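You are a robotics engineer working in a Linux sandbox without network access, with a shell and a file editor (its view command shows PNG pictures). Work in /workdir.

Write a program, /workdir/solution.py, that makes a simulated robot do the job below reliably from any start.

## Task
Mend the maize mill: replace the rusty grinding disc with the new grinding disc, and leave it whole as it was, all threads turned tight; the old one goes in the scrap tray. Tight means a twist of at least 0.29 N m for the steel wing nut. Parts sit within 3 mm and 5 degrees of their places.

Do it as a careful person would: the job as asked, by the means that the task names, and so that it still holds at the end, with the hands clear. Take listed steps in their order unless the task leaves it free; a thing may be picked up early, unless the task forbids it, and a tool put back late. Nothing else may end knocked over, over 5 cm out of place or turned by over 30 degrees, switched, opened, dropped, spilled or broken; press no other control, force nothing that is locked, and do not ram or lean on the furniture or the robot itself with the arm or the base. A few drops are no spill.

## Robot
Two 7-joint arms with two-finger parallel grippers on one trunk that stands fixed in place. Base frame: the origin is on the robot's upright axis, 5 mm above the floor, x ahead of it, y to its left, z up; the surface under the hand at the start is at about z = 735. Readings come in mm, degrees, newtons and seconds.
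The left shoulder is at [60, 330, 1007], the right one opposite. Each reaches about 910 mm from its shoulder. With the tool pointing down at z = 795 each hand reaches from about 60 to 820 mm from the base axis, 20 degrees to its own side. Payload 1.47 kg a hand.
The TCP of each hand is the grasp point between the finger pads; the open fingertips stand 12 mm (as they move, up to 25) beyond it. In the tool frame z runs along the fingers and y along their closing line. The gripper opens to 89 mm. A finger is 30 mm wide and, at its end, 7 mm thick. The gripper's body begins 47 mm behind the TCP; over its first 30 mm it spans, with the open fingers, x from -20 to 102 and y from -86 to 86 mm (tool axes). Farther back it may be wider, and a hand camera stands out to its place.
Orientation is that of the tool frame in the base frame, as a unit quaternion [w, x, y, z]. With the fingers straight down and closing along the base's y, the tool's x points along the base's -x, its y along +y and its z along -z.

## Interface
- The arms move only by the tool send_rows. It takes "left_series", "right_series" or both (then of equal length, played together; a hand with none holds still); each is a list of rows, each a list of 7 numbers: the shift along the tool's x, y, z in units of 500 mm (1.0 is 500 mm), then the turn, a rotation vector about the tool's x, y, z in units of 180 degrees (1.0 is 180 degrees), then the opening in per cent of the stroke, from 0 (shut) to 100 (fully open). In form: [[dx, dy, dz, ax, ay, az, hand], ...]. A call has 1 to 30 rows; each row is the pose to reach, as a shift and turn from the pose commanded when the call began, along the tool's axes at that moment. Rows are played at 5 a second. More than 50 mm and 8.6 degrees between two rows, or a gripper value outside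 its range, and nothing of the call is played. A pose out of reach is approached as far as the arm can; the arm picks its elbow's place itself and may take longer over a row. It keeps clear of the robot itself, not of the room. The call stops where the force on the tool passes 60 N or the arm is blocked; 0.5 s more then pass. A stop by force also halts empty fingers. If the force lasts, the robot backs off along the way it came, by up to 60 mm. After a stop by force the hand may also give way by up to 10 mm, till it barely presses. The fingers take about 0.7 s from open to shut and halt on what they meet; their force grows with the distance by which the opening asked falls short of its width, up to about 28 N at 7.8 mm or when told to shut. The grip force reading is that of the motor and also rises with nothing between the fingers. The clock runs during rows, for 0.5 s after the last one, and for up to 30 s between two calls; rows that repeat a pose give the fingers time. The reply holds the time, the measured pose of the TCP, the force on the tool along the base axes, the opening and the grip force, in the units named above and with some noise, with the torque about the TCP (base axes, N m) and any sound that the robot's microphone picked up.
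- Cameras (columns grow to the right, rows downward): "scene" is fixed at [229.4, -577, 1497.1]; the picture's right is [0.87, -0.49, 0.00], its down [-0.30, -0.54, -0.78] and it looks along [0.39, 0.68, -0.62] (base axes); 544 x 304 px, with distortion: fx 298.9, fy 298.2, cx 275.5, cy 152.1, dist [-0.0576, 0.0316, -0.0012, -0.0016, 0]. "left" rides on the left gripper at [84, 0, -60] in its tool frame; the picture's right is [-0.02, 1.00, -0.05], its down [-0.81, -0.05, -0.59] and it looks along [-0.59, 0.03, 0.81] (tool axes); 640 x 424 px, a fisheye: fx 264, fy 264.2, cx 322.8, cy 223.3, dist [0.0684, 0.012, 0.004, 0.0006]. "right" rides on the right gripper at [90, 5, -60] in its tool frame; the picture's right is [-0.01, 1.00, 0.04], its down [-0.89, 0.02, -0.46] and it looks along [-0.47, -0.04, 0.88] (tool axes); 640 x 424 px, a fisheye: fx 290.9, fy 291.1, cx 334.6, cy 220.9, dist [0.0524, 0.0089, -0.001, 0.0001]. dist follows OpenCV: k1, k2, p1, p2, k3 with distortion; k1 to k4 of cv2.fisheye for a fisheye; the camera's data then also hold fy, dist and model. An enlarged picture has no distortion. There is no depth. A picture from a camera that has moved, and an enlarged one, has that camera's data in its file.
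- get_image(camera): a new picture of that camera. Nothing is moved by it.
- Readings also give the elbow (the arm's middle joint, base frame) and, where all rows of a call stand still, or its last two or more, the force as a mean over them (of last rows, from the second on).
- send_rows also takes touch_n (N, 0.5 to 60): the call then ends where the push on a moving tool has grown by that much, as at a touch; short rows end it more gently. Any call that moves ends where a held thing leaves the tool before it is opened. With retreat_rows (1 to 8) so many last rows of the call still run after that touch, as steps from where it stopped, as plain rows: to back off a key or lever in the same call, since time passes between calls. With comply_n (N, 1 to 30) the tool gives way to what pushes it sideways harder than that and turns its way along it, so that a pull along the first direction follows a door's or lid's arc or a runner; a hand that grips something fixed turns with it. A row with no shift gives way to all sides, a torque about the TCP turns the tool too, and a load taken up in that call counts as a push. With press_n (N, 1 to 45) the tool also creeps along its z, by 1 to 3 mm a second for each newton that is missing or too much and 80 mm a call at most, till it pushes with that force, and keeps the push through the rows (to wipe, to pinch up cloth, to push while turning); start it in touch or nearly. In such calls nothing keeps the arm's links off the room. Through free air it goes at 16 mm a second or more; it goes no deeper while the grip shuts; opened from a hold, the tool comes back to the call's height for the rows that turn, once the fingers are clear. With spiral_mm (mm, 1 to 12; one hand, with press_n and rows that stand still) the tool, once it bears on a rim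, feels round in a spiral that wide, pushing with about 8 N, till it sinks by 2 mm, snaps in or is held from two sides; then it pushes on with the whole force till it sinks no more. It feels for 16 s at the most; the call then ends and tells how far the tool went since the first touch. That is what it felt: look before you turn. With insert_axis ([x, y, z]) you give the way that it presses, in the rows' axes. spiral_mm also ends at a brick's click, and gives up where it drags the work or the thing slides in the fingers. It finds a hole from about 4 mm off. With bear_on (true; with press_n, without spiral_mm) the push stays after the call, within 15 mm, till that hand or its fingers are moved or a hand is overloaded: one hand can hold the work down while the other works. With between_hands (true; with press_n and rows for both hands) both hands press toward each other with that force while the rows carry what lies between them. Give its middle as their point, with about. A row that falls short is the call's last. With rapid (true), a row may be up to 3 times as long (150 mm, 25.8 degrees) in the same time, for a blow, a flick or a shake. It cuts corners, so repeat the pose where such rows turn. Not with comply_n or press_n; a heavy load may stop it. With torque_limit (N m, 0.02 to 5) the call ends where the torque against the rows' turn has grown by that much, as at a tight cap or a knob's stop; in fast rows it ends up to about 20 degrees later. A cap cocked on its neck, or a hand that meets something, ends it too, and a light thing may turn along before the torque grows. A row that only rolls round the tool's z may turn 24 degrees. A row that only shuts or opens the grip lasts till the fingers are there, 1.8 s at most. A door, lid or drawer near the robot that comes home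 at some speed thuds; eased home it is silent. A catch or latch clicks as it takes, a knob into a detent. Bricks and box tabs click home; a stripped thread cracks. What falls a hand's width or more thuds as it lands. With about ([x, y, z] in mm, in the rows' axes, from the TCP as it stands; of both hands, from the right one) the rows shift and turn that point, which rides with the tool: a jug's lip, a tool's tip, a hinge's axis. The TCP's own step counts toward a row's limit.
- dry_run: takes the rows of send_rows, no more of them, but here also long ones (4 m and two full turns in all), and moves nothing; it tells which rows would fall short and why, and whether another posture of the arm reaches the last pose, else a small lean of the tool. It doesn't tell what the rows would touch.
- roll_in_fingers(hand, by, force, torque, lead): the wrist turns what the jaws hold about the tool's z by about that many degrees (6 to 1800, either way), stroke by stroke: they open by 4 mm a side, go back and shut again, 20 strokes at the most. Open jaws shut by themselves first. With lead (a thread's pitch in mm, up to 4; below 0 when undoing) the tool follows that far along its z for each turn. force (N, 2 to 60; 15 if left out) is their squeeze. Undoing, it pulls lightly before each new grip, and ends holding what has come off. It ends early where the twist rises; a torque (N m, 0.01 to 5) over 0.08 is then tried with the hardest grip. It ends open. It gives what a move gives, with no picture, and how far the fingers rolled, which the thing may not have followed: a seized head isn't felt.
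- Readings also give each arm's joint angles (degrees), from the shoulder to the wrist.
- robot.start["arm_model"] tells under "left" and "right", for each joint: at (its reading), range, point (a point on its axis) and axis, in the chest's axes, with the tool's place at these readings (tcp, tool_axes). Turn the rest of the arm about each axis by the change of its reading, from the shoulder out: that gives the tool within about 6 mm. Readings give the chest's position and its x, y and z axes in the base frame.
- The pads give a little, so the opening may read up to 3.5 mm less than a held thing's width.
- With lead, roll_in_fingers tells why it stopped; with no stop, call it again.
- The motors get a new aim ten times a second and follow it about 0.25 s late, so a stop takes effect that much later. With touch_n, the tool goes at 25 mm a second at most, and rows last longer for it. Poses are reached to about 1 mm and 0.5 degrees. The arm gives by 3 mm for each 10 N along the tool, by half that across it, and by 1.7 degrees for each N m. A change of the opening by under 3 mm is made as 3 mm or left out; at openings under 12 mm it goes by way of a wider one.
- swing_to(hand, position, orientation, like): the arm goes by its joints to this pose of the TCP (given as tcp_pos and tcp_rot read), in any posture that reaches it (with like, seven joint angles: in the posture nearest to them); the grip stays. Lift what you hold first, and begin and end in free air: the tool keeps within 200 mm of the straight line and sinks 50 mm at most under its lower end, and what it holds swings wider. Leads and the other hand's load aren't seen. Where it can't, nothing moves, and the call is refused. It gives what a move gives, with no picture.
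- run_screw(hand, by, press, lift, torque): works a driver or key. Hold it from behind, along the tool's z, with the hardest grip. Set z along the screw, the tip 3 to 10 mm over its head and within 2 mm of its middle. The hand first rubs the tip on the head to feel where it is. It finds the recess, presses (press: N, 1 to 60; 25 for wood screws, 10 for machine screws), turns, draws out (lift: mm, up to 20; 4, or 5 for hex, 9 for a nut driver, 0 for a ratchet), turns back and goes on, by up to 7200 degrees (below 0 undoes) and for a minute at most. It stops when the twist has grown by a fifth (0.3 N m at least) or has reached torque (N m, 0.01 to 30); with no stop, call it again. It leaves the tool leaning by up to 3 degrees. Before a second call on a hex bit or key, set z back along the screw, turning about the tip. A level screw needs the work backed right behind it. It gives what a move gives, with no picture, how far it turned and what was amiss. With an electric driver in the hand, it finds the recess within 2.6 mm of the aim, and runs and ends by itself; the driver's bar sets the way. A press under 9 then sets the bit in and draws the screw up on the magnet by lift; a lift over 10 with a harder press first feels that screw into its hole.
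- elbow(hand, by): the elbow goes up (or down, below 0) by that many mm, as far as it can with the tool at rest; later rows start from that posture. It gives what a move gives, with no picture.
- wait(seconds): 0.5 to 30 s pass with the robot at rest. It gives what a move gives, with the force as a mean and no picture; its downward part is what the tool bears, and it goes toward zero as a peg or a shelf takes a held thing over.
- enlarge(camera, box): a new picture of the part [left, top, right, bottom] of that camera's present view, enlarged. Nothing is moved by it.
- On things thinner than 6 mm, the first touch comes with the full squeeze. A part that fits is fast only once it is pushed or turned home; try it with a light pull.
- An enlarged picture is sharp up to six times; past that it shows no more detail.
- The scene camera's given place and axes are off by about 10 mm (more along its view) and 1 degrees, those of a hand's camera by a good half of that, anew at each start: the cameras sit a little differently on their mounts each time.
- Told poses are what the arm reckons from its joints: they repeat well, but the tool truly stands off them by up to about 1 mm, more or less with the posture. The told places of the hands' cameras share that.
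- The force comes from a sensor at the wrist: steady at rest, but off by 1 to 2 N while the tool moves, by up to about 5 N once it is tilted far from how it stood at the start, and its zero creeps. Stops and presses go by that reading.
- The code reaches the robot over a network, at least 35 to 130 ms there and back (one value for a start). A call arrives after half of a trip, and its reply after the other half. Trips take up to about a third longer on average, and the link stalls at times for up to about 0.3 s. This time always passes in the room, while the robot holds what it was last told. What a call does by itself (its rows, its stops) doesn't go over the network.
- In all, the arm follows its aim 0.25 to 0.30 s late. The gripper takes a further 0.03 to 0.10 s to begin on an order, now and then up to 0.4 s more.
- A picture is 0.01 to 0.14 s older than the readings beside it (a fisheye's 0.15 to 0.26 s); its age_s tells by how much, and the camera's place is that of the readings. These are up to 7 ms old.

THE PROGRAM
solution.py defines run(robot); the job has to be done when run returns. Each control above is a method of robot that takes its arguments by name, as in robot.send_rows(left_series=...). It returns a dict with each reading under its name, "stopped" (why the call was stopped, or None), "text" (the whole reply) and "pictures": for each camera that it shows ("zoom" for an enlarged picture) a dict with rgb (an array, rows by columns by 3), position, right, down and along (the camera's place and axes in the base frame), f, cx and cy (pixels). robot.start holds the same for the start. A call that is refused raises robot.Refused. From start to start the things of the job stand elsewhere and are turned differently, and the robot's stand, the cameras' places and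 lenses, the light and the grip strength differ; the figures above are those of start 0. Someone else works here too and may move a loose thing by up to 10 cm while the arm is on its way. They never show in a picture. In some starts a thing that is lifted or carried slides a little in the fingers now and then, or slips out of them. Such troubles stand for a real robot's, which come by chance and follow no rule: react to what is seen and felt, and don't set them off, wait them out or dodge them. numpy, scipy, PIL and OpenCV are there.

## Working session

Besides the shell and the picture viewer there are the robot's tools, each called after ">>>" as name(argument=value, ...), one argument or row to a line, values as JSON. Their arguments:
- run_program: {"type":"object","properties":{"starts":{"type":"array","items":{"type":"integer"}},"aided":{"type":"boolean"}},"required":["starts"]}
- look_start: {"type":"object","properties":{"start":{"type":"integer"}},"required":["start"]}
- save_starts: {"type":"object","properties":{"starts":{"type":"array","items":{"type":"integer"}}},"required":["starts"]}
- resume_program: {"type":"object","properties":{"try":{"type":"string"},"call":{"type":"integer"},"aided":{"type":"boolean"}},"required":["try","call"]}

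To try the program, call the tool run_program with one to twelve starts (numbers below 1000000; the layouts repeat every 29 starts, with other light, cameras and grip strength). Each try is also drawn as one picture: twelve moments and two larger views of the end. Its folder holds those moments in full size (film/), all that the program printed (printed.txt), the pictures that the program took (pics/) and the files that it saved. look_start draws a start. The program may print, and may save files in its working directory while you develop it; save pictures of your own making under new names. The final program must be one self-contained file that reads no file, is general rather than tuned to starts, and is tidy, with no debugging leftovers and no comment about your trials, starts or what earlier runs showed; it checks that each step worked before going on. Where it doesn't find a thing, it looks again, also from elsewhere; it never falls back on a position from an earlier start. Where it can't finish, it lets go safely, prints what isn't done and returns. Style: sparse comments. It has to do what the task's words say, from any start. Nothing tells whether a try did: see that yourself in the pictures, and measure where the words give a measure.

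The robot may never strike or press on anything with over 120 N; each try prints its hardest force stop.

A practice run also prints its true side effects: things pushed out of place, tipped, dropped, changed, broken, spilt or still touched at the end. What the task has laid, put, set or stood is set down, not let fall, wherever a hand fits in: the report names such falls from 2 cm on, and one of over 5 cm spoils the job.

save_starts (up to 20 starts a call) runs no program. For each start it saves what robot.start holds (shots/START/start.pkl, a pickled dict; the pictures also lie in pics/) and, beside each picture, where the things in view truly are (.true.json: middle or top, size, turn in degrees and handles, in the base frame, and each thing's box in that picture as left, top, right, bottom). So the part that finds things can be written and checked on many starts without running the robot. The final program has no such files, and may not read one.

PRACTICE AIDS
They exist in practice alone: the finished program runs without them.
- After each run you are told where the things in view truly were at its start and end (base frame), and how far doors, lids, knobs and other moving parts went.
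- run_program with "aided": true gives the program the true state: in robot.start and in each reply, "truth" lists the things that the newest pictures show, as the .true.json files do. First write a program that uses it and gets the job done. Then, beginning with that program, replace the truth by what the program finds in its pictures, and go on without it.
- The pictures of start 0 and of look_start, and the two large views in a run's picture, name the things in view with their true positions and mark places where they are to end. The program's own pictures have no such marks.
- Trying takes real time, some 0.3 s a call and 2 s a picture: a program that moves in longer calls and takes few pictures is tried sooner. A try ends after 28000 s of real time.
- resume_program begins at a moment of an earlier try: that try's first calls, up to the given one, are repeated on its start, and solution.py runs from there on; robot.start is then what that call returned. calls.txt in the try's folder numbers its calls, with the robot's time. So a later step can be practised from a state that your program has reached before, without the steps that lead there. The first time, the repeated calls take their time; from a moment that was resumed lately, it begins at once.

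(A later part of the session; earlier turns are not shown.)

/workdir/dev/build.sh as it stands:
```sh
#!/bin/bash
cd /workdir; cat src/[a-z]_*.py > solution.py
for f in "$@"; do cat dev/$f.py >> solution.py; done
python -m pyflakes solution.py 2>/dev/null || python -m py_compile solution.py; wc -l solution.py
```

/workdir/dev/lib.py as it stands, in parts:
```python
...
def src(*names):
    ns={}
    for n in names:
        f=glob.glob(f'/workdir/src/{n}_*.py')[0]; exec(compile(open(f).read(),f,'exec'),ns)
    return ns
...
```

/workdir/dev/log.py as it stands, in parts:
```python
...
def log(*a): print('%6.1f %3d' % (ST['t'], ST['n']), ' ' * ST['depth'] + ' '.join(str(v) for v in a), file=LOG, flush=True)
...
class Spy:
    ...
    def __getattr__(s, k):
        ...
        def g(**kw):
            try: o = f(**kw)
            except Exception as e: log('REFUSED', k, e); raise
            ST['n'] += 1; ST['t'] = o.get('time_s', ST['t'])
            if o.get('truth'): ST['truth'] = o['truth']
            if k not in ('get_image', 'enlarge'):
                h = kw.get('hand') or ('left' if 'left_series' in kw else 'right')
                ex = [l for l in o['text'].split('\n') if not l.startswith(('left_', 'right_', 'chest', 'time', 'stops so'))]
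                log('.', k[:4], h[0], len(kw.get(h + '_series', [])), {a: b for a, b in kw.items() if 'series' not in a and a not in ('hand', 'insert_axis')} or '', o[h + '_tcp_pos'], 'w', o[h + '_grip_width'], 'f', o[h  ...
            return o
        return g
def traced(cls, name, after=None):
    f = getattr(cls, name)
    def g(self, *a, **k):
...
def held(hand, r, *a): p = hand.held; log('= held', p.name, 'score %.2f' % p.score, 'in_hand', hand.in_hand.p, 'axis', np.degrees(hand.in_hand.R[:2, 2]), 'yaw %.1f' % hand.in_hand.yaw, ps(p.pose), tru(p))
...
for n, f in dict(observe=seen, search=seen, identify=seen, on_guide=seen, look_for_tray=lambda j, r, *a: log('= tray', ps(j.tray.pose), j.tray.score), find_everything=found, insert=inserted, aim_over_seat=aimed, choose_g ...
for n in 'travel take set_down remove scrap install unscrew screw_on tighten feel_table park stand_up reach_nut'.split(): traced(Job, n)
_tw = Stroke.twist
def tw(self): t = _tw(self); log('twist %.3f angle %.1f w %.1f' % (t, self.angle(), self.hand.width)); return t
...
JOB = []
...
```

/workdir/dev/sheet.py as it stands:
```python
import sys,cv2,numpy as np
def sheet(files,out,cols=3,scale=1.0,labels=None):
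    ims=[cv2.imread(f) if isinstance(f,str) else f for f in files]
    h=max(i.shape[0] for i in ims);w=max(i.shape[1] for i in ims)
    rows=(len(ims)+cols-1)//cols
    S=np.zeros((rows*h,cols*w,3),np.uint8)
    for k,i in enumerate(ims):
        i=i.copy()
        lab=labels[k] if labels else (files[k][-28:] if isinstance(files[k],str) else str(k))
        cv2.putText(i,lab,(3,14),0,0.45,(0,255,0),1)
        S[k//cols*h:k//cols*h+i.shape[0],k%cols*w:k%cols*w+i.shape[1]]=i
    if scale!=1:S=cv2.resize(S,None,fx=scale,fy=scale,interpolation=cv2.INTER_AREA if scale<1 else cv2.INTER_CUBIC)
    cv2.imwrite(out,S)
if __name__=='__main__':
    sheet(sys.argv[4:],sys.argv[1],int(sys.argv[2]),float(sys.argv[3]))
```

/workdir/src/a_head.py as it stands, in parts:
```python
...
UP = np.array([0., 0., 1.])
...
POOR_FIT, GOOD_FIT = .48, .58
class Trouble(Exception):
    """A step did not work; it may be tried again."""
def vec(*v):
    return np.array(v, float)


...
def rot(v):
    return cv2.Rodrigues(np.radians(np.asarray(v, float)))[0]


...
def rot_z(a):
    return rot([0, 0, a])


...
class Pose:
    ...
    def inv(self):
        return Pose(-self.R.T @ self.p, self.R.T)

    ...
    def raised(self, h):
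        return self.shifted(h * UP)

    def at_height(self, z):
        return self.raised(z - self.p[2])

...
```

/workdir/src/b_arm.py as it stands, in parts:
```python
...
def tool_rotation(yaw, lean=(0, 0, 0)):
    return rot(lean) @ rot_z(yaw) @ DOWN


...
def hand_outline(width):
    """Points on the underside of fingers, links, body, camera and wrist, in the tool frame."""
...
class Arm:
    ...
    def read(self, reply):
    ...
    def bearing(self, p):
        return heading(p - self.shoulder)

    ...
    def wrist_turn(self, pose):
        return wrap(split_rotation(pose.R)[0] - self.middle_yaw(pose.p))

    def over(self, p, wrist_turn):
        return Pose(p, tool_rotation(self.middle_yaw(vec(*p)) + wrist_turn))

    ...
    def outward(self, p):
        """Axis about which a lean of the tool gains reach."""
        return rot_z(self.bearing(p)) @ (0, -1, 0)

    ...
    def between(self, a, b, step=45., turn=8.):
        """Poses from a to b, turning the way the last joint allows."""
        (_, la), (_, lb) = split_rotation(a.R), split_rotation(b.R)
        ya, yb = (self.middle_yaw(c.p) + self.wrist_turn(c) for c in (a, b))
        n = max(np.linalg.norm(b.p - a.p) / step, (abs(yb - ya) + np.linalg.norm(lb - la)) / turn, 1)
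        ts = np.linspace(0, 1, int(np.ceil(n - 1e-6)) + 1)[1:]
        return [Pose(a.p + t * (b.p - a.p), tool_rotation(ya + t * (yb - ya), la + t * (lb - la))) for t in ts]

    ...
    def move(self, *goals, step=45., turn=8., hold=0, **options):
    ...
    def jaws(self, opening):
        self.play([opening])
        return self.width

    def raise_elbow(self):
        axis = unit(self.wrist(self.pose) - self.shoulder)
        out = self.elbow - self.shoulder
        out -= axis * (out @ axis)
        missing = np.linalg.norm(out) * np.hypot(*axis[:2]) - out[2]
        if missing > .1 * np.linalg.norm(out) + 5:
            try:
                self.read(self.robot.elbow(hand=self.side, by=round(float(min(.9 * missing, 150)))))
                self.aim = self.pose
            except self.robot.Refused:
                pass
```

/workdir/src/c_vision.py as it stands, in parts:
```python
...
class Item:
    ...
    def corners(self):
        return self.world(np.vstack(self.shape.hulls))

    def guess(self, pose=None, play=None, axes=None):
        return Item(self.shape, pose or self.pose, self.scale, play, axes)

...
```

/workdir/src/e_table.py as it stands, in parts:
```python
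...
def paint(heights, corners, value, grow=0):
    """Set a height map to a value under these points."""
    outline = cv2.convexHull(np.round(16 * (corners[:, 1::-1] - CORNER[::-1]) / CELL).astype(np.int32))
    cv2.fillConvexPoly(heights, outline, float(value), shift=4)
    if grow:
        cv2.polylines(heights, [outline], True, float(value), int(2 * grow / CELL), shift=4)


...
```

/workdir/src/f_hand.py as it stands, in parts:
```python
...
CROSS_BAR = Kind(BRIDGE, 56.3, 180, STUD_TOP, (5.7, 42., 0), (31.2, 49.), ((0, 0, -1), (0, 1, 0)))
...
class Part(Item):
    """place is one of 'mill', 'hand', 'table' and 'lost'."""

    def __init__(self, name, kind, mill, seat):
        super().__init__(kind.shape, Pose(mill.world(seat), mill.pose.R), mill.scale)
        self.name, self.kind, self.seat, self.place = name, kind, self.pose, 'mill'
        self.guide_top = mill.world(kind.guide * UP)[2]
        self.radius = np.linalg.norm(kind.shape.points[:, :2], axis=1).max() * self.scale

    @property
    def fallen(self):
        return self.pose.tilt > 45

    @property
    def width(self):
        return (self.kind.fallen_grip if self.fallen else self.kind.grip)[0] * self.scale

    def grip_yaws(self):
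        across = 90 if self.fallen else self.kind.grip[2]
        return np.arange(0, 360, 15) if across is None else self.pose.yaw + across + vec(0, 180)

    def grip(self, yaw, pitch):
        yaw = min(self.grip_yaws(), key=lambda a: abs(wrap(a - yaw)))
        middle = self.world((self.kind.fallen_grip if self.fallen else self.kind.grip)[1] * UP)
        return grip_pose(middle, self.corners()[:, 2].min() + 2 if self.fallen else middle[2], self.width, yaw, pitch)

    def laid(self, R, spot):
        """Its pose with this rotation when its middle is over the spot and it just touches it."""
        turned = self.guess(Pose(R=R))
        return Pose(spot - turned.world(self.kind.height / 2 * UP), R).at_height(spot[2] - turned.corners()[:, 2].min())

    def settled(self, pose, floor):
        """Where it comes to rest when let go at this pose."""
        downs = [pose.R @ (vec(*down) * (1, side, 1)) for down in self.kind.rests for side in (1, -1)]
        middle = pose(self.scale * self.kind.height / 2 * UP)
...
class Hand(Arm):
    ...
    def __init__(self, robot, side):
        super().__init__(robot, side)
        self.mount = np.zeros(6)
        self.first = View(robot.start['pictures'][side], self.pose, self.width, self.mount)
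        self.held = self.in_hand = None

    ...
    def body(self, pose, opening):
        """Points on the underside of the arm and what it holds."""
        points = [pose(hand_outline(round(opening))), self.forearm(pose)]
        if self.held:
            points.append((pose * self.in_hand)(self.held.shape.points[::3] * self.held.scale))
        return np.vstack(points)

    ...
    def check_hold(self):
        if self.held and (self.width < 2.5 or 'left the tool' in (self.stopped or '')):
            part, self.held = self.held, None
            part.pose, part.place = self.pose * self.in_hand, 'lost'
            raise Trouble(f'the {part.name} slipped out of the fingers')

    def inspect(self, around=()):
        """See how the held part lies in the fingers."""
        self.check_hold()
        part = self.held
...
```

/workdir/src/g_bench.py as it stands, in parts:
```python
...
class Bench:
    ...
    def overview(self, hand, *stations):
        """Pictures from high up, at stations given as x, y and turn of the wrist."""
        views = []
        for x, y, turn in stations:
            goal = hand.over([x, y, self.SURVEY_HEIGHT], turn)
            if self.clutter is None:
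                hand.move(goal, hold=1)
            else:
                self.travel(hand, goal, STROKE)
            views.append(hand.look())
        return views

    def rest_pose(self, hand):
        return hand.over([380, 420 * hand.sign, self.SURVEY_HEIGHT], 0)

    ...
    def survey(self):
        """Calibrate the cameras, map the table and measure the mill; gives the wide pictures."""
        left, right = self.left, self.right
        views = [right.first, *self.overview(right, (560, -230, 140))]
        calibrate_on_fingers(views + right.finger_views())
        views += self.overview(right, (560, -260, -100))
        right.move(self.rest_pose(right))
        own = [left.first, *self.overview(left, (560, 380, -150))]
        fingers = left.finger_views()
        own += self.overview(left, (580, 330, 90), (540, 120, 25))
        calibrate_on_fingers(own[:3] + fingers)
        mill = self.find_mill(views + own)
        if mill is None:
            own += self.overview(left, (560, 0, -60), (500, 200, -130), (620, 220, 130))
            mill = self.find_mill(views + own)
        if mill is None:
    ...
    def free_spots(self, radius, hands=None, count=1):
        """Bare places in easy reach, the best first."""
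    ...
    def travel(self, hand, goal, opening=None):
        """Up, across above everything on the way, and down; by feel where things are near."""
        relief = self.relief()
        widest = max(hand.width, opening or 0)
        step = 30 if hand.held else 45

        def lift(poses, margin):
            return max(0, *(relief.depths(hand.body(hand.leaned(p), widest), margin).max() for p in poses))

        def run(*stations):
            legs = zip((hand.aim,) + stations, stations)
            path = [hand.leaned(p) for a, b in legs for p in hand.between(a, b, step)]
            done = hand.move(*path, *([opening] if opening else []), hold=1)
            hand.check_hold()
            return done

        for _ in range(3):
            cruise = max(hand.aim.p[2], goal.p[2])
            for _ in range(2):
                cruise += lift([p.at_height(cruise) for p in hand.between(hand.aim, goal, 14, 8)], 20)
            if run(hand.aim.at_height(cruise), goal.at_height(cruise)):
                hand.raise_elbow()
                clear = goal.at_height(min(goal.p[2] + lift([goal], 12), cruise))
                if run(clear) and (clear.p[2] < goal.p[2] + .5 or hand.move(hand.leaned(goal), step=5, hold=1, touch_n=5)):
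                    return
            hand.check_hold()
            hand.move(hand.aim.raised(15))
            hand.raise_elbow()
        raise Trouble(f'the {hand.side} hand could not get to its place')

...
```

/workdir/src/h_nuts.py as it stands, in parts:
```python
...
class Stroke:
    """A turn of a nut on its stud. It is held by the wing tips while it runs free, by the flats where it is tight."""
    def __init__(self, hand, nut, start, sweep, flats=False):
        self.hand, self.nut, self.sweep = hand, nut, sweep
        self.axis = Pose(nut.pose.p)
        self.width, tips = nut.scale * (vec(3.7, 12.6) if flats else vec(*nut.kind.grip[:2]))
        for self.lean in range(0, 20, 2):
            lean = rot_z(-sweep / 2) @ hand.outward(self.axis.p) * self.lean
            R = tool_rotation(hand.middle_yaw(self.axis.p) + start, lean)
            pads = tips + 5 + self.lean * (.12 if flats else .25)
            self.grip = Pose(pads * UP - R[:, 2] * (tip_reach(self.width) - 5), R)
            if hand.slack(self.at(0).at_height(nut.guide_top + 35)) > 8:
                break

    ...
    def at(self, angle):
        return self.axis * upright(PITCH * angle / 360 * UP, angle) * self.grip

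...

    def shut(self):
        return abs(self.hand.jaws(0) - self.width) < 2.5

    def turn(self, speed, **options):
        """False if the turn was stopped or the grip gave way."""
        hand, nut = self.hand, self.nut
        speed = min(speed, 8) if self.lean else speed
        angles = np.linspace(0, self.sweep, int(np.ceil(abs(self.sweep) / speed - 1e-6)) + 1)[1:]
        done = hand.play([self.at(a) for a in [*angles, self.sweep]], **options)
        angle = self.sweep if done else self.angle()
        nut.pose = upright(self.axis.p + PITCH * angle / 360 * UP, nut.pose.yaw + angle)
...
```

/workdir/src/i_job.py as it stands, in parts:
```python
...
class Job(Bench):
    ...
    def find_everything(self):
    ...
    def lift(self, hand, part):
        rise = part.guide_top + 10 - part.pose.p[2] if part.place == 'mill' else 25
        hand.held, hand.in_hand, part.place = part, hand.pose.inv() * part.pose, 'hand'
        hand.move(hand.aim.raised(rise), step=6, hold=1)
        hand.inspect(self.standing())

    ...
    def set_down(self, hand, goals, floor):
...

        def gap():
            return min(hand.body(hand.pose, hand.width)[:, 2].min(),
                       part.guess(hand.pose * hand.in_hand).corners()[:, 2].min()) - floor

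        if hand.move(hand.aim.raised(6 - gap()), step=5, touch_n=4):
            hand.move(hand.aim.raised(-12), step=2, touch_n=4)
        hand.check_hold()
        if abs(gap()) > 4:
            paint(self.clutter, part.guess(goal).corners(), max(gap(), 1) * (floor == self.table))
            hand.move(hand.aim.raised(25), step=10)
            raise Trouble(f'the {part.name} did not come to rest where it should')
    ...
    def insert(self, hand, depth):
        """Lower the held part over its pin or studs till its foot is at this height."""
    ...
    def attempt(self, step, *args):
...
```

View /workdir/dev/s.jpg

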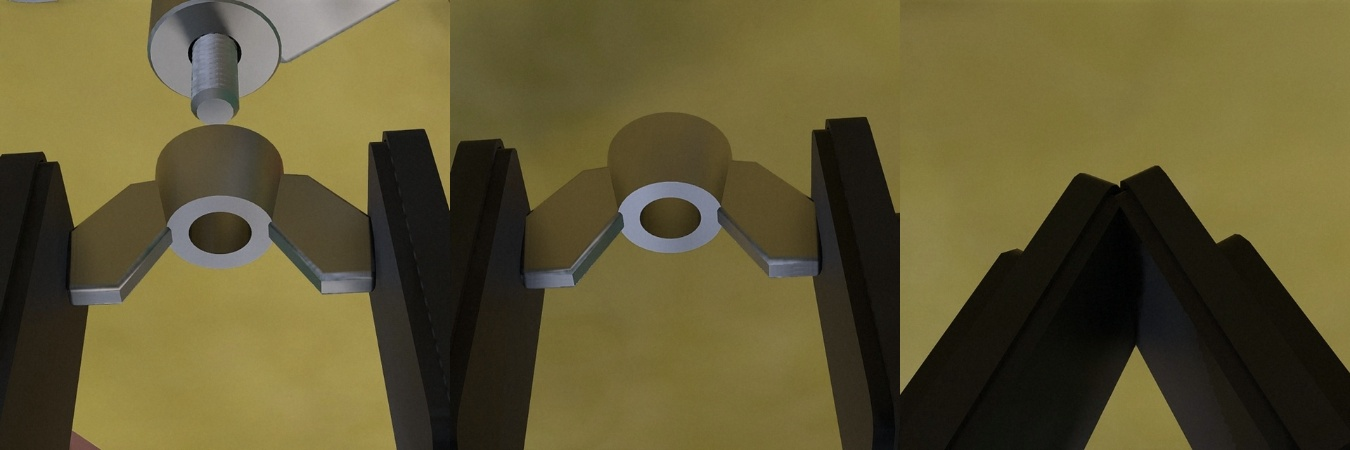

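```bash
cd /workdir && python - <<'E'
import re
def sub(f,a,b):
    s=open(f).read(); assert s.count(a)==1,(f,a,s.count(a)); open(f,'w').write(s.replace(a,b))
sub('src/b_arm.py','''    def raise_elbow(self):
''','''    @property
    def wound_up(self):
        """The first and third joints have turned far against each other, which costs reach."""
        return abs(self.joints[2]) > 80

    def swing(self, goal):
        """Go by the joints to a pose high in free air, arriving in the plain posture with the elbow up."""
        x, y, z, w = Rotation.from_matrix(goal.R).as_quat().tolist()
        like = [-self.sign * self.bearing(goal.p), 0, 0, 88, 0, 90, self.sign * self.wrist_turn(goal)]
        try:
            self.read(self.robot.swing_to(hand=self.side, position=goal.p.tolist(), orientation=[w, x, y, z], like=like))
            self.aim = self.pose
        except self.robot.Refused:
            pass
        self.move(goal, hold=1)

    def raise_elbow(self):
''')
sub('src/g_bench.py','''                hand.move(goal, hold=1)
            else:''','''                hand.swing(goal)
            else:''')
sub('src/g_bench.py','''        right.move(self.rest_pose(right))
''','''        right.swing(self.rest_pose(right))
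''')
sub('src/g_bench.py','''        for _ in range(3):
            cruise = max(hand.aim.p[2], goal.p[2])
            for _ in range(2):
                cruise += lift([p.at_height(cruise) for p in hand.between(hand.aim, goal, 14, 8)], 20)
            if run(hand.aim.at_height(cruise), goal.at_height(cruise)):
                hand.raise_elbow()
                clear = goal.at_height(min(goal.p[2] + lift([goal], 12), cruise))
''','''        def cross(to):
            cruise = max(hand.aim.p[2], to.p[2])
            for _ in range(2):
                cruise += lift([p.at_height(cruise) for p in hand.between(hand.aim, to, 14, 8)], 20)
            return run(hand.aim.at_height(cruise), to.at_height(cruise))

        for _ in range(3):
            if hand.wound_up:
                neutral = hand.shoulder + rot_z(hand.bearing(goal.p)) @ (490, 0, 0)
                if cross(hand.over(neutral, hand.wrist_turn(goal)).at_height(self.SURVEY_HEIGHT)):
                    hand.swing(hand.aim)
            if cross(goal):
                hand.raise_elbow()
                clear = goal.at_height(min(goal.p[2] + lift([goal], 12), max(hand.aim.p[2], goal.p[2])))
''')
sub('src/f_hand.py','''            raise Trouble(f'the {part.name} slipped out of the fingers')
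''','''            raise Trouble(f'the {part.name} slipped out of the fingers')
        if self.held and abs(self.width - self.held_width) > 2:
            self.held_width = self.width
            raise Trouble(f'the {self.held.name} has shifted in the fingers')
''')
sub('src/f_hand.py','self.held = self.in_hand = None','self.held = self.in_hand = self.held_width = None')
sub('src/i_job.py','''        hand.held, hand.in_hand, part.place = part, hand.pose.inv() * part.pose, 'hand'
''','''        hand.held, hand.held_width, hand.in_hand, part.place = part, hand.width, hand.pose.inv() * part.pose, 'hand'
''')
sub('src/i_job.py','''        def gap():
            return min(hand.body(hand.pose, hand.width)[:, 2].min(),
                       part.guess(hand.pose * hand.in_hand).corners()[:, 2].min()) - floor

        if hand.move(hand.aim.raised(6 - gap()), step=5, touch_n=4):
            hand.move(hand.aim.raised(-12), step=2, touch_n=4)
        hand.check_hold()
        if abs(gap()) > 4:
            paint(self.clutter, part.guess(goal).corners(), max(gap(), 1) * (floor == self.table))
''','''        def finger_gap():
            return hand.pose(hand_outline(round(hand.width)))[:, 2].min() - floor

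        def gap():
            return min(finger_gap(), part.guess(hand.pose * hand.in_hand).corners()[:, 2].min() - floor)

        if hand.move(hand.aim.raised(6 - gap()), step=5, touch_n=4):
            hand.move(hand.aim.raised(.5 - finger_gap()), step=2, touch_n=4)
        hand.check_hold()
        if gap() > 4 and part.score > POOR_FIT:
            paint(self.clutter, part.guess(goal).corners(), gap() * (floor == self.table))
''')
sub('src/h_nuts.py','vec(3.7, 12.6)','vec(3.7, 14.4)')
sub('src/h_nuts.py','''    def shut(self):
        return abs(self.hand.jaws(0) - self.width) < 2.5
''','''    def shut(self):
        """Grip the nut; fingertips that catch the end of the stud are eased up off it."""
        hand = self.hand
        hand.jaws(0)
        for _ in range(3):
            if self.width + 1.5 < hand.width < 10:
                self.grip = self.grip.raised(1)
                hand.move(self.at(0), hold=1)
        return abs(hand.width - self.width) < 2.5
''')
E
ls runs/009_start7 | grep -v pkl; head -c 600 runs/009_start7/calls.txt; dev/build.sh log
```

```text
calls.txt
clutter.npy
film
film.png
log.txt
pics
printed.txt
solution.py
1 1.8 s send_rows
2 2.0 s get_image
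3 3.6 s send_rows
4 3.7 s enlarge
5 5.2 s send_rows
6 5.3 s enlarge
7 6.8 s send_rows
8 7.0 s enlarge
9 14.1 s send_rows
10 15.2 s send_rows
11 15.3 s get_image
12 18.0 s send_rows
13 20.2 s send_rows
14 20.4 s get_image
15 22.0 s send_rows
16 22.2 s enlarge
17 23.6 s send_rows
18 23.8 s enlarge
19 25.2 s send_rows
20 25.4 s enlarge
21 32.0 s send_rows
22 32.9 s send_rows
23 33.0 s get_image
24 36.4 s send_rows
25 36.5 s get_image
26 43.6 s send_rows
27 45.1 s elbow
28 47.9 s send_rows
29 50.9 s send_rows
30 51.7 s send_rows
31 58.0 s send_rows
32 59.0 s elb1666 solution.py
```

View /workdir/start0/pics/000_left.png

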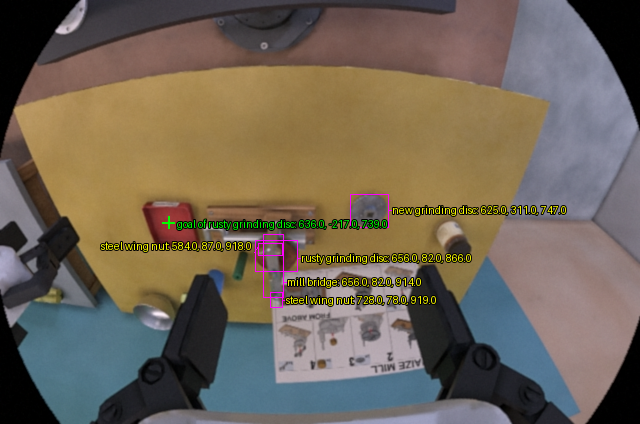

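```bash
cd /workdir && python - <<'E'
s=open('dev/log.py').read()
s=s.replace("""            if o.get('truth'): ST['truth'] = o['truth']
""","""            if o.get('truth'):
                ST['truth'] = o['truth']
                for t in o['truth']:
                    c = np.array(t.get('centre', t.get('top')), float); L = ST.setdefault('last', {}).setdefault(t['name'], [])
                    if not any(np.linalg.norm(c - q) < 10 for q in L):
                        hs = [h.held.name for j in JOB for h in (j.left, j.right) if h.held]
                        if L and not any(h.split()[-1] in t['name'] and ('disc' not in h or h.split()[0] in t['name']) for h in hs): log('NEWPLACE', t['name'], L[-1], '->', c, 'tilt', t.get('tilt'))
                        L.append(c)
""")
s=s.replace("'travel take set_down","'travel take set_down").replace("_tw = Stroke.twist","traced(Arm, 'swing')\n_tw = Stroke.twist")
open('dev/log.py','w').write(s)
E
cat > dev/S <<'E'
#!/bin/bash
# S batch : short summary of each run
for r in /workdir/runs/$1_*; do echo "== $(basename $r) $(tail -1 $r/log.txt) swings $(grep -c '> swing' $r/log.txt) refused $(grep -c REFUSED $r/log.txt) spiral $(grep -c spiral $r/log.txt)"; grep 'TROUBLE\|Error\|= seen False\|> stand_up\|> search' $r/log.txt | sed 's/  */ /g' | awk '{k=$0} k!=p {print} {p=k}' | cut -c1-${2:-150} | head -${3:-8}; done
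E
chmod +x dev/S; dev/build.sh log
```

```text
1674 solution.py
```

>>> run_program(
  starts=[4,8,39,105,106,109],
  aided=true,
)

```text
start 4: the program ran to its end; ended at 1134 s after 592 calls; force stops 0; side effects: none; picture: runs/010_start4/film.png
truly, at the start (base frame, mm): new grinding disc middle [485.0, 67.0, 752.0], turned 50.0 degrees; brass thrust cup middle [642.0, 91.0, 882.0], turned -84.0 degrees; mill bridge middle [642.0, 91.0, 907.0], turned -84.0 degrees; steel wing nut middle [576.0, 84.0, 911.0], turned -84.0 degrees; steel wing nut middle [709.0, 98.0, 913.0], turned -174.0 degrees; rusty grinding disc middle [642.0, 91.0, 862.0], turned -84.0 degrees; scrap top [700.0, -177.0, 745.0], turned -66.0 degrees
truly, at the end (base frame, mm): new grinding disc middle [642.0, 92.0, 862.0], turned 96.0 degrees; brass thrust cup middle [643.0, 91.0, 882.0], turned -173.0 degrees; mill bridge middle [643.0, 92.0, 907.0], turned -84.0 degrees; steel wing nut middle [576.0, 84.0, 911.0], turned -54.0 degrees; steel wing nut middle [709.0, 98.0, 911.0], turned -86.0 degrees; rusty grinding disc middle [702.0, -177.0, 756.0], turned 160.0 degrees; scrap top [700.0, -177.0, 745.0], turned -66.0 degrees
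The near wing nut is tight at 0.46 N m.
The far wing nut is tight at 0.48 N m.
The near wing nut is tight at 0.45 N m.

start 8: the program ran to its end; ended at 1017 s after 548 calls; force stops 0; side effects: none; picture: runs/010_start8/film.png
truly, at the start (base frame, mm): new grinding disc middle [805.0, 92.0, 748.0], turned 180.0 degrees; brass thrust cup middle [638.0, 103.0, 887.0], turned -96.0 degrees; mill bridge middle [638.0, 103.0, 914.0], turned -96.0 degrees; steel wing nut middle [567.0, 111.0, 918.0], turned -96.0 degrees; steel wing nut middle [709.0, 96.0, 918.0], turned -96.0 degrees; rusty grinding disc middle [638.0, 103.0, 866.0], turned -96.0 degrees; scrap top [744.0, -160.0, 740.0], turned -59.0 degrees
truly, at the end (base frame, mm): new grinding disc middle [638.0, 103.0, 866.0], turned 173.0 degrees; brass thrust cup middle [637.0, 104.0, 887.0], turned -6.0 degrees; mill bridge middle [638.0, 103.0, 914.0], turned -96.0 degrees; steel wing nut middle [567.0, 111.0, 918.0], turned -115.0 degrees; steel wing nut middle [709.0, 96.0, 918.0], turned -122.0 degrees; rusty grinding disc middle [744.0, -158.0, 752.0], turned -150.0 degrees; scrap top [744.0, -160.0, 740.0], turned -59.0 degrees; bottle of bleach middle [595.0, -432.0, 867.0], turned -139.0 degrees
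The near wing nut is tight at 0.46 N m.
The far wing nut is tight at 0.60 N m.
The near wing nut is tight at 0.45 N m.

start 39: the program ran to its end; ended at 1114 s after 590 calls; force stops 0; side effects: none; picture: runs/010_start39/film.png
truly, at the start (base frame, mm): new grinding disc middle [448.0, 241.0, 751.0], turned 63.0 degrees; brass thrust cup middle [627.0, 64.0, 894.0], turned -89.0 degrees; mill bridge middle [627.0, 64.0, 921.0], turned -89.0 degrees; steel wing nut middle [554.0, 63.0, 926.0], turned -89.0 degrees; steel wing nut middle [701.0, 65.0, 926.0], turned -89.0 degrees; rusty grinding disc middle [627.0, 64.0, 872.0], turned -89.0 degrees; scrap top [651.0, -233.0, 743.0], turned -74.0 degrees; toilet roll middle [559.0, 451.0, 786.0], turned 82.0 degrees
truly, at the end (base frame, mm): new grinding disc middle [628.0, 64.0, 872.0], turned 1.0 degrees; brass thrust cup middle [627.0, 64.0, 894.0], turned -89.0 degrees; mill bridge middle [628.0, 64.0, 921.0], turned -89.0 degrees; steel wing nut middle [554.0, 63.0, 925.0], turned -150.0 degrees; steel wing nut middle [701.0, 65.0, 925.0], turned 32.0 degrees; rusty grinding disc middle [650.0, -231.0, 755.0], turned -135.0 degrees; scrap top [651.0, -233.0, 743.0], turned -74.0 degrees; toilet roll middle [559.0, 451.0, 786.0], turned 82.0 degrees
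Trying again: the near wing nut slipped out of the fingers.
Trying again: the rusty disc is not where it was.
The near wing nut is tight at 0.53 N m.
The far wing nut is tight at 0.48 N m.
The near wing nut is tight at 0.49 N m.

start 105: the program ran to its end; ended at 896 s after 517 calls; force stops 0; side effects: none; picture: runs/010_start105/film.png
truly, at the start (base frame, mm): new grinding disc middle [501.0, 160.0, 752.0], turned -131.0 degrees; brass thrust cup middle [637.0, 152.0, 880.0], turned -94.0 degrees; mill bridge middle [637.0, 152.0, 905.0], turned -94.0 degrees; steel wing nut middle [571.0, 157.0, 911.0], turned -10.0 degrees; steel wing nut middle [703.0, 147.0, 911.0], turned 149.0 degrees; rusty grinding disc middle [637.0, 152.0, 861.0], turned -94.0 degrees; scrap top [492.0, -101.0, 745.0], turned -99.0 degrees; blue plastic beaker middle [543.0, 343.0, 789.0], turned -159.0 degrees
truly, at the end (base frame, mm): new grinding disc middle [637.0, 153.0, 861.0], turned -4.0 degrees; brass thrust cup middle [637.0, 153.0, 880.0], turned -98.0 degrees; mill bridge middle [637.0, 152.0, 905.0], turned -94.0 degrees; steel wing nut middle [571.0, 157.0, 909.0], turned -106.0 degrees; steel wing nut middle [703.0, 147.0, 909.0], turned -102.0 degrees; rusty grinding disc middle [491.0, -99.0, 756.0], turned -145.0 degrees; scrap top [492.0, -101.0, 745.0], turned -99.0 degrees; blue plastic beaker middle [543.0, 343.0, 789.0], turned -159.0 degrees; bottle of bleach middle [639.0, 620.0, 871.0], turned 93.0 degrees
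Trying again: the brass cup is not where it was.
The near wing nut is tight at 0.47 N m.
The far wing nut is tight at 0.46 N m.
The near wing nut is tight at 0.57 N m.

start 106: the program ran to its end; ended at 964 s after 542 calls; force stops 0; side effects: none; picture: runs/010_start106/film.png
truly, at the start (base frame, mm): new grinding disc middle [639.0, 356.0, 747.0], turned 21.0 degrees; brass thrust cup middle [627.0, 44.0, 874.0], turned -89.0 degrees; mill bridge middle [627.0, 44.0, 899.0], turned -89.0 degrees; steel wing nut middle [561.0, 43.0, 905.0], turned 116.0 degrees; steel wing nut middle [692.0, 45.0, 905.0], turned 147.0 degrees; rusty grinding disc middle [627.0, 44.0, 855.0], turned -89.0 degrees; scrap top [703.0, -238.0, 740.0], turned -85.0 degrees
truly, at the end (base frame, mm): new grinding disc middle [627.0, 43.0, 855.0], turned 1.0 degrees; mill bridge middle [626.0, 44.0, 899.0], turned -88.0 degrees; steel wing nut middle [561.0, 43.0, 903.0], turned -30.0 degrees; steel wing nut middle [692.0, 45.0, 903.0], turned -32.0 degrees; rusty grinding disc middle [701.0, -237.0, 751.0], turned -160.0 degrees; scrap top [703.0, -238.0, 740.0], turned -85.0 degrees; jar of honey middle [563.0, -453.0, 789.0], turned -18.0 degrees
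The near wing nut is tight at 0.52 N m.
The far wing nut is tight at 0.49 N m.
The near wing nut is tight at 0.46 N m.

start 109: the program ran to its end; ended at 841 s after 486 calls; force stops 0; side effects: none; picture: runs/010_start109/film.png
truly, at the start (base frame, mm): new grinding disc middle [386.0, 69.0, 743.0], turned -63.0 degrees; brass thrust cup middle [601.0, 144.0, 865.0], turned -92.0 degrees; mill bridge middle [601.0, 144.0, 889.0], turned -92.0 degrees; steel wing nut middle [538.0, 147.0, 893.0], turned -92.0 degrees; steel wing nut middle [663.0, 142.0, 893.0], turned 86.0 degrees; rusty grinding disc middle [601.0, 144.0, 847.0], turned -92.0 degrees; scrap top [686.0, -114.0, 737.0], turned -52.0 degrees
truly, at the end (base frame, mm): new grinding disc middle [601.0, 144.0, 847.0], turned -2.0 degrees; brass thrust cup middle [600.0, 144.0, 865.0], turned -122.0 degrees; mill bridge middle [601.0, 144.0, 889.0], turned -92.0 degrees; steel wing nut middle [538.0, 147.0, 893.0], turned -116.0 degrees; steel wing nut middle [663.0, 142.0, 893.0], turned -120.0 degrees; rusty grinding disc middle [686.0, -114.0, 747.0], turned -174.0 degrees; scrap top [686.0, -114.0, 737.0], turned -52.0 degrees
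The near wing nut is tight at 0.47 N m.
The far wing nut is tight at 0.49 N m.
The near wing nut is tight at 0.46 N m.
```

```bash
cd /workdir; dev/S 010; grep -H NEWPLACE runs/010_*/log.txt | sed 's/  */ /g; s/runs.010_//; s/.log.txt//' | cut -c1-150 | head -40
```

```text
== 010_start105  895.9 517 END swings 6 refused 0 spiral 0
 466.8 267 = seen False brass cup score 0.01 [400.6 128.1 741. ] y-34.2 t0.0 TRUE d [ 87.6 -39.9 -0. ] y-123.0 t0
 466.8 267 TROUBLE the brass cup is not where it was
 466.8 267 > search left brass cup
== 010_start106  963.8 542 END swings 6 refused 0 spiral 2
== 010_start109  840.8 486 END swings 6 refused 0 spiral 2
== 010_start39 1114.1 590 END swings 6 refused 0 spiral 1
 199.1 108 TROUBLE the near wing nut slipped out of the fingers
 199.1 108 > search left near wing nut
 555.2 278 = seen False rusty disc score 0.13 [ 452.9 -172. 740. ] y0.4 t0.0 TRUE d [43.9 39. 1. ] y-89.0 t0
 555.2 278 TROUBLE the rusty disc is not where it was
 557.8 280 > search right rusty disc
== 010_start4 1134.3 592 END swings 6 refused 0 spiral 1
== 010_start8 1017.1 548 END swings 6 refused 0 spiral 0
start105: 1.6 1 NEWPLACE steel wing nut [571. 157. 911.] -> [703. 147. 911.] tilt 0
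start105: 466.8 266 NEWPLACE brass thrust cup [401. 128. 757.] -> [314. 168. 750.] tilt 0
start106: 1.7 1 NEWPLACE steel wing nut [561. 43. 905.] -> [692. 45. 905.] tilt 0
start109: 1.6 1 NEWPLACE steel wing nut [538. 147. 893.] -> [663. 142. 893.] tilt 0
start39: 2.3 1 NEWPLACE steel wing nut [554. 63. 926.] -> [701. 65. 926.] tilt 0
start39: 555.2 277 NEWPLACE rusty grinding disc [ 452. -172. 758.] -> [ 409. -211. 751.] tilt 0
start4: 1.9 1 NEWPLACE steel wing nut [576. 84. 911.] -> [709. 98. 913.] tilt 0
start4: 218.5 113 NEWPLACE steel wing nut [709. 98. 913.] -> [576. 83. 921.] tilt 0
start8: 2.2 1 NEWPLACE steel wing nut [567. 111. 918.] -> [709. 96. 918.] tilt 0
```

```bash
cd /workdir && dev/L 010_start39 192 222 170; echo; grep -h -B3 -A3 spiral runs/010_start106/log.txt | grep -v ' pic ' | sed 's/  */ /g; s/, /,/g; s/q \[[^]]*\]//' | cut -c1-330 | head -24
```

```text
 192.8 105 . l 4 [554.4,63.1,973.8] w 45.2 f [0.3,-0.2,-0.2] m [0.03,0.04,-0.01] q [43,18,-18,93,5,68,86] 
 192.8 105 > inspect 
 192.8 106 = held near wing nut score 0.80 in_hand [-0.47 0.02 31.91] axis [-0.29 0.16] yaw -91.5 [554.4 62.9 942.1] y153.3 t0.4 TRUE d [ 0.4 -0.1 0.1] y-27.0 t0
 192.8 106 > park left
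 192.8 106 > set_down left 739.7
 192.8 106 > travel left [436.4 -52.5 816.6]
 197.2 107 . l 18 [436.8,-52.6,980.8] w 45.2 f [0.3,-0.1,-0.2] m [0.02,0.03,0.0] q [43,12,1,99,0,68,-12] 
 199.1 108 . l 7 [436.3,-52.4,815.8] w 0.0 f [0.0,-0.1,-0.3] m [0.01,0.01,0.0] q [45,23,0,111,0,44,-12] / stopped in row 7 (left hand): the held thing left the tool; 
 199.1 108 TROUBLE the near wing nut slipped out of the fingers
 199.1 108 TROUBLE the near wing nut slipped out of the fingers
 199.1 108 TROUBLE the near wing nut slipped out of the fingers
 199.1 108 TROUBLE the near wing nut slipped out of the fingers
 199.1 108 > remove near wing nut
 199.1 108 > search left near wing nut
 199.1 108 > travel left [ 377.8 -67.1 1130. ] 88.7
 205.4 109 . l 24 [378.1,-67.5,1130.0] w 88.8 f [0.1,-0.2,-0.2] m [0.02,0.01,0.0] q [38,8,14,80,-2,91,-118] 
 206.6 110 . l 3 [378.1,-67.5,1130.1] w 88.8 f [0.0,0.0,0.0] m [0.01,-0.01,0.0] q [38,8,14,80,-2,91,-118] 
 206.6 111 > travel left [ 478. -94.8 1130. ] 88.7
 211.1 112 . l 19 [478.0,-94.8,1130.4] w 88.8 f [0.3,0.1,0.1] m [-0.02,0.03,0.0] q [47,33,-3,43,2,103,-1] 
 212.3 113 . l 3 [477.9,-94.8,1130.4] w 88.8 f [0.3,-0.1,0.2] m [0.01,0.03,0.0] q [47,33,-3,43,2,103,-1] 
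 212.3 114 > travel left [ 451.9 5.8 1130. ] 88.7
 216.7 115 . l 19 [452.5,5.8,1130.2] w 88.8 f [0.1,-0.1,0.2] m [0.01,0.01,0.0] q [55,8,-17,80,2,91,117] 
 217.9 116 . l 3 [452.5,5.8,1130.1] w 88.8 f [0.1,-0.2,0.1] m [0.02,0.0,0.01] q [55,8,-17,80,2,91,117] 
 217.9 117 > identify left near wing nut 
 217.9 117 > travel left [ 362. -113.1 834.7] 88.7

 573.6 339 . send l 2 [562.5,41.4,944.8] w 40.5 f [0.0,0.2,0.4] m [-0.03,-0.02,0.0]  
 573.6 339 = aimed near wing nut off seat [-0.02 -1.55 21.11] [561.7 41.3 913.4] y-88.1 t0.4
 575.3 340 . send l 6 {'touch_n': 5} [562.3,42.2,937.4] w 40.5 f [-0.2,0.6,0.2] m [0.01,0.0,0.0]  / stopped in row 5 (left hand): the force on the tool changed by as much as was asked; the commanded pose now lies on the row's line,as far along as the tool got
 578.0 341 . send l 3 {'press_n': 10,'spiral_mm': 3} [562.1,42.7,930.6] w 40.5 f [0.9,0.0,0.8] m [0.01,0.09,0.01]  / the left tool went since the first touch: [-0.5,0.5,-7.0] / stopped in row 3 (left hand): it sank and bears again,or is held from two sides; the commanded pose is now the measured one
 578.8 342 . send l 1 {'touch_n': 5} [562.1,42.7,930.6] w 40.5 f [-0.6,0.7,3.9] m [0.05,0.12,0.01]  
 578.8 342 = inserted near wing nut off seat [-0.49 -0.13 6.92]
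 580.6 343 . send l 5 [562.1,43.4,966.4] w 54.8 f [0.4,0.0,0.4] m [-0.01,0.02,-0.01]  
--
 715.0 422 . send l 2 [694.2,46.0,945.0] w 40.5 f [0.8,-0.3,0.3] m [0.03,0.1,0.02]  
 715.0 422 = aimed far wing nut off seat [ 0.43 0.96 19.45] [693. 46. 911.7] y-88.6 t0.3
 716.6 423 . send l 5 {'touch_n': 5} [694.4,46.0,939.1] w 40.5 f [0.4,-0.1,0.8] m [-0.04,0.08,0.0]  / stopped in row 5 (left hand): the force on the tool changed by as much as was asked; the commanded pose now lies on the row's line,as far along as the tool got
 719.5 424 . send l 3 {'press_n': 10,'spiral_mm': 3} [693.6,45.2,931.6] w 40.5 f [0.1,-0.5,0.7] m [-0.01,0.06,0.0]  / the left tool went since the first touch: [-1.2,-0.8,-7.6] / stopped in row 3 (left hand): it sank and bears again,or is held from two sides; the commanded pose is now the measured one
 720.3 425 . send l 1 {'touch_n': 5} [693.5,45.2,931.5] w 40.5 f [-0.8,0.1,3.4] m [0.02,0.08,0.01]  
 720.3 425 = inserted far wing nut off seat [-0.14 0.04 5.95]
 722.1 426 . send l 5 [693.8,45.9,968.1] w 53.9 f [0.8,-0.1,0.4] m [0.01,0.09,0.01]  
```

```bash
cd /workdir && for r in runs/010_*; do echo $(basename $r) $(grep '= mill' $r/log.txt | sed 's/.* s \([0-9.]*\) table.*/\1/'); grep -h '= inserted' $r/log.txt | sed 's/.*inserted//; s/off seat//; s/  */ /g' | tr '\n' ';'; echo; grep -h spiral $r/log.txt | sed 's/.*q \[[^]]*\]//' | cut -c1-200; done
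```

```text
010_start105 0.9697
 new disc [-0.12 0.3 -0.01]; brass cup [-0.6 0.13 -0.35]; bridge [ 1.1 -0.66 0.87]; near wing nut [-0.08 -0.05 7.53]; far wing nut [ 0.01 -0.25 7.07];
010_start106 0.9621
 new disc [ 0.31 -0.46 0.07]; brass cup [-0.2 -0.16 -0.02]; bridge [-0. 0.03 0.89]; near wing nut [-0.49 -0.13 6.92]; far wing nut [-0.14 0.04 5.95];
  / the left tool went since the first touch: [-0.5, 0.5, -7.0] / stopped in row 3 (left hand): it sank and bears again, or is held from two sides; the commanded pose is now the measured one
  / the left tool went since the first touch: [-1.2, -0.8, -7.6] / stopped in row 3 (left hand): it sank and bears again, or is held from two sides; the commanded pose is now the measured one
010_start109 0.9244
 new disc [ 0.25 -0.34 -0.27]; brass cup [-0.91 0.63 -0.37]; bridge [ 0.96 -0.5 0.73]; near wing nut [0.12 0.01 5.69]; far wing nut [-0.3 -0.08 5.69];
  / the left tool went since the first touch: [-1.6, 0.4, 0.0] / stopped in row 3 (left hand): it sank and bears again, or is held from two sides; the commanded pose is now the measured one
  / the left tool went since the first touch: [-0.4, 0.2, -0.4]
010_start39 1.0809
 new disc [ 0.58 -0.65 -0.11]; brass cup [-0.49 0.08 -0.55]; bridge [ 0.78 -0.55 0.65]; near wing nut [ 0.42 -0.47 7.2 ]; far wing nut [-0.07 -0.39 6.88];
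  / the left tool went since the first touch: [-1.7, 0.5, 0.0] / stopped in row 3 (left hand): it sank and bears again, or is held from two sides; the commanded pose is now the measured one
010_start4 0.9788
 new disc [-0.32 0.55 0.12]; brass cup [ 0.14 0.52 -0.22]; bridge [0.57 0.79 0.98]; near wing nut [-0.13 0.19 8.59]; far wing nut [ 0.7 -0.13 7.01];
  / the left tool went since the first touch: [-0.3, -0.2, -6.5] / stopped in row 3 (left hand): it sank and bears again, or is held from two sides; the commanded pose is now the measured one
010_start8 1.0471
 new disc [ 0.64 -0.6 -0.24]; brass cup [ 0.06 -0.1 0.08]; bridge [ 0.12 -0.36 0.43]; near wing nut [ 0.31 -0.2 7.54]; far wing nut [ 0.13 -0.15 6.54];
```

```bash
cd /workdir && dev/L 010_start39 217 232 170 | grep -v ' \. l'; cat > dev/topple.py <<'E'


# ---- development: tip each part over when it is first parked
_park = Job.park
def park(self, hand):
    part = hand.held
    if getattr(part, 'tipped', False): return _park(self, hand)
    part.tipped = True
    spot = self.free_spots(part.radius + 40)[0]
    if part.kind is CROSS_BAR:
        g = hand.over(spot, 90); g = Pose(g.p, rot(hand.outward(spot) * 35) @ g.R)
    else:
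        g = hand.over(spot, 0); g = Pose(g.p, rot(hand.outward(spot) * 0) @ g.R)
        g = hand.over(spot, 150); g = Pose(g.p, g.R @ rot([0, 62, 0]))
    low = min(hand.body(g, hand.width + 20)[:, 2].min(), 1e9)
    g = g.raised(self.table + 12 - low)
    self.travel(hand, g)
    hand.jaws(hand.width + 30)
    hand.held = None; part.pose, part.place = hand.pose * hand.in_hand, 'lost'
    raise Trouble('tipped on purpose')
Job.park = park
def mend(self):
    self.find_everything()
    for part in (*self.nuts, self.bridge, self.cup):
        try: self.attempt(self.remove, part)
        except Trouble as e: print('GAVE UP', e)
        print(part.name, part.place, round(part.pose.tilt))
Job.mend = mend
E
python - <<'E'
import sys; sys.path.insert(0,'dev')
from lib import *
ns=src('a','b'); globals().update(ns)
R=tool_rotation(0)@rot([0,62,0]); print(R)
E
dev/build.sh log topple
```

```text
 217.9 117 > identify left near wing nut 
 217.9 117 > travel left [ 362. -113.1 834.7] 88.7
 225.4 120 = seen True near wing nut score 0.78 [ 361.5 -112.9 740.2] y29.9 t0.0 TRUE d [0.5 0.1 1.2] y-150.0 t0
 225.4 120 = seen None near wing nut score 0.78 [ 361.5 -112.9 740.2] y29.9 t0.0 TRUE d [0.5 0.1 1.2] y-150.0 t0
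 225.4 120 > remove far wing nut
 225.4 120 > unscrew left far wing nut
 225.4 120 > reach_nut left far wing nut 
 225.4 120 > travel left [701. 65.8 984.4] 59.0
[[-0.47  0.   -0.88]
 [ 0.    1.    0.  ]
 [ 0.88  0.   -0.47]]
1702 solution.py
```

```bash
cd /workdir && sed -i 's/g = hand.over(spot, 150)/g = hand.over(spot, 0)/' dev/topple.py && dev/build.sh log topple
```

```text
1702 solution.py
```

>>> run_program(
  starts=[105,109],
  aided=true,
)

```text
start 105: the program ran to its end; ended at 1201 s after 525 calls; force stops 0; side effects: none; picture: runs/011_start105/film.png
truly, at the start (base frame, mm): new grinding disc middle [501.0, 160.0, 752.0], turned -131.0 degrees; brass thrust cup middle [637.0, 152.0, 880.0], turned -94.0 degrees; mill bridge middle [637.0, 152.0, 905.0], turned -94.0 degrees; steel wing nut middle [571.0, 157.0, 911.0], turned -10.0 degrees; steel wing nut middle [703.0, 147.0, 911.0], turned 149.0 degrees; rusty grinding disc middle [637.0, 152.0, 861.0], turned -94.0 degrees; scrap top [492.0, -101.0, 745.0], turned -99.0 degrees; blue plastic beaker middle [497.0, 338.0, 789.0], turned -159.0 degrees
truly, at the end (base frame, mm): new grinding disc middle [501.0, 160.0, 752.0], turned -131.0 degrees; brass thrust cup middle [442.0, 664.0, 753.0], turned -45.0 degrees; mill bridge middle [492.0, 812.0, 761.0], turned 38.0 degrees; steel wing nut middle [390.0, 65.0, 751.0], turned 58.0 degrees; steel wing nut middle [465.0, 535.0, 751.0], turned 119.0 degrees; rusty grinding disc middle [637.0, 152.0, 861.0], turned -94.0 degrees; scrap top [492.0, -101.0, 745.0], turned -99.0 degrees; bottle of bleach middle [639.0, 620.0, 871.0], turned 93.0 degrees; press pillar middle [627.0, 401.0, 787.0], turned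 35.0 degrees; blue plastic beaker middle [497.0, 338.0, 789.0], turned -159.0 degrees
Trying again: tipped on purpose.
near wing nut table 0
Trying again: tipped on purpose.
far wing nut table 0
Trying again: tipped on purpose.
Trying again: the bridge was not found.
Trying again: the bridge was not found.
Trying again: the bridge was not found.
Trying again: the bridge was not found.
GAVE UP the bridge was not found
bridge lost 35
Trying again: tipped on purpose.
Trying again: the brass cup is out of reach.
Trying again: the brass cup is out of reach.
Trying again: the brass cup is out of reach.
Trying again: the brass cup is out of reach.
GAVE UP the brass cup is out of reach
brass cup table 91

start 109: the program ran to its end; ended at 210 s after 118 calls; force stops 0; side effects: cm nut0 is still touched; picture: runs/011_start109/film.png
truly, at the start (base frame, mm): new grinding disc middle [386.0, 69.0, 743.0], turned -63.0 degrees; brass thrust cup middle [601.0, 144.0, 865.0], turned -92.0 degrees; mill bridge middle [601.0, 144.0, 889.0], turned -92.0 degrees; steel wing nut middle [538.0, 147.0, 893.0], turned -92.0 degrees; steel wing nut middle [663.0, 142.0, 893.0], turned 86.0 degrees; rusty grinding disc middle [601.0, 144.0, 847.0], turned -92.0 degrees; scrap top [686.0, -114.0, 737.0], turned -52.0 degrees; toilet roll middle [567.0, 455.0, 780.0], turned -32.0 degrees
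truly, at the end (base frame, mm): new grinding disc middle [386.0, 69.0, 743.0], turned -63.0 degrees; brass thrust cup middle [601.0, 144.0, 865.0], turned -92.0 degrees; mill bridge middle [601.0, 144.0, 889.0], turned -92.0 degrees; steel wing nut middle [447.0, 264.0, 830.0], turned -99.0 degrees; steel wing nut middle [663.0, 142.0, 893.0], turned 86.0 degrees; rusty grinding disc middle [601.0, 144.0, 847.0], turned -92.0 degrees; scrap top [686.0, -114.0, 737.0], turned -52.0 degrees; toilet roll middle [567.0, 455.0, 780.0], turned -32.0 degrees; leaflet middle [849.0, 406.0, 871.0], turned -92.0 degrees
Trying again: the left hand could not get to its place.
Trying again: the near wing nut cannot be put in place as it is held.
Trying again: the near wing nut cannot be put in place as it is held.
Trying again: the near wing nut cannot be put in place as it is held.
Trying again: the near wing nut cannot be put in place as it is held.
GAVE UP the near wing nut cannot be put in place as it is held
near wing nut hand 1
Trying again: the near wing nut cannot be put in place as it is held.
Trying again: the near wing nut cannot be put in place as it is held.
Trying again: the near wing nut cannot be put in place as it is held.
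Trying again: the near wing nut cannot be put in place as it is held.
Trying again: the near wing nut cannot be put in place as it is held.
GAVE UP the near wing nut cannot be put in place as it is held
far wing nut mill 0
Trying again: the near wing nut cannot be put in place as it is held.
Trying again: the near wing nut cannot be put in place as it is held.
Trying again: the near wing nut cannot be put in place as it is held.
Trying again: the near wing nut cannot be put in place as it is held.
Trying again: the near wing nut cannot be put in place as it is held.
GAVE UP the near wing nut cannot be put in place as it is held
bridge mill 0
Trying again: the near wing nut cannot be put in place as it is held.
Trying again: the near wing nut cannot be put in place as it is held.
Trying again: the near wing nut cannot be put in place as it is held.
Trying again: the near wing nut cannot be put in place as it is held.
Trying again: the near wing nut cannot be put in place as it is held.
GAVE UP the near wing nut cannot be put in place as it is held
brass cup mill 0
```

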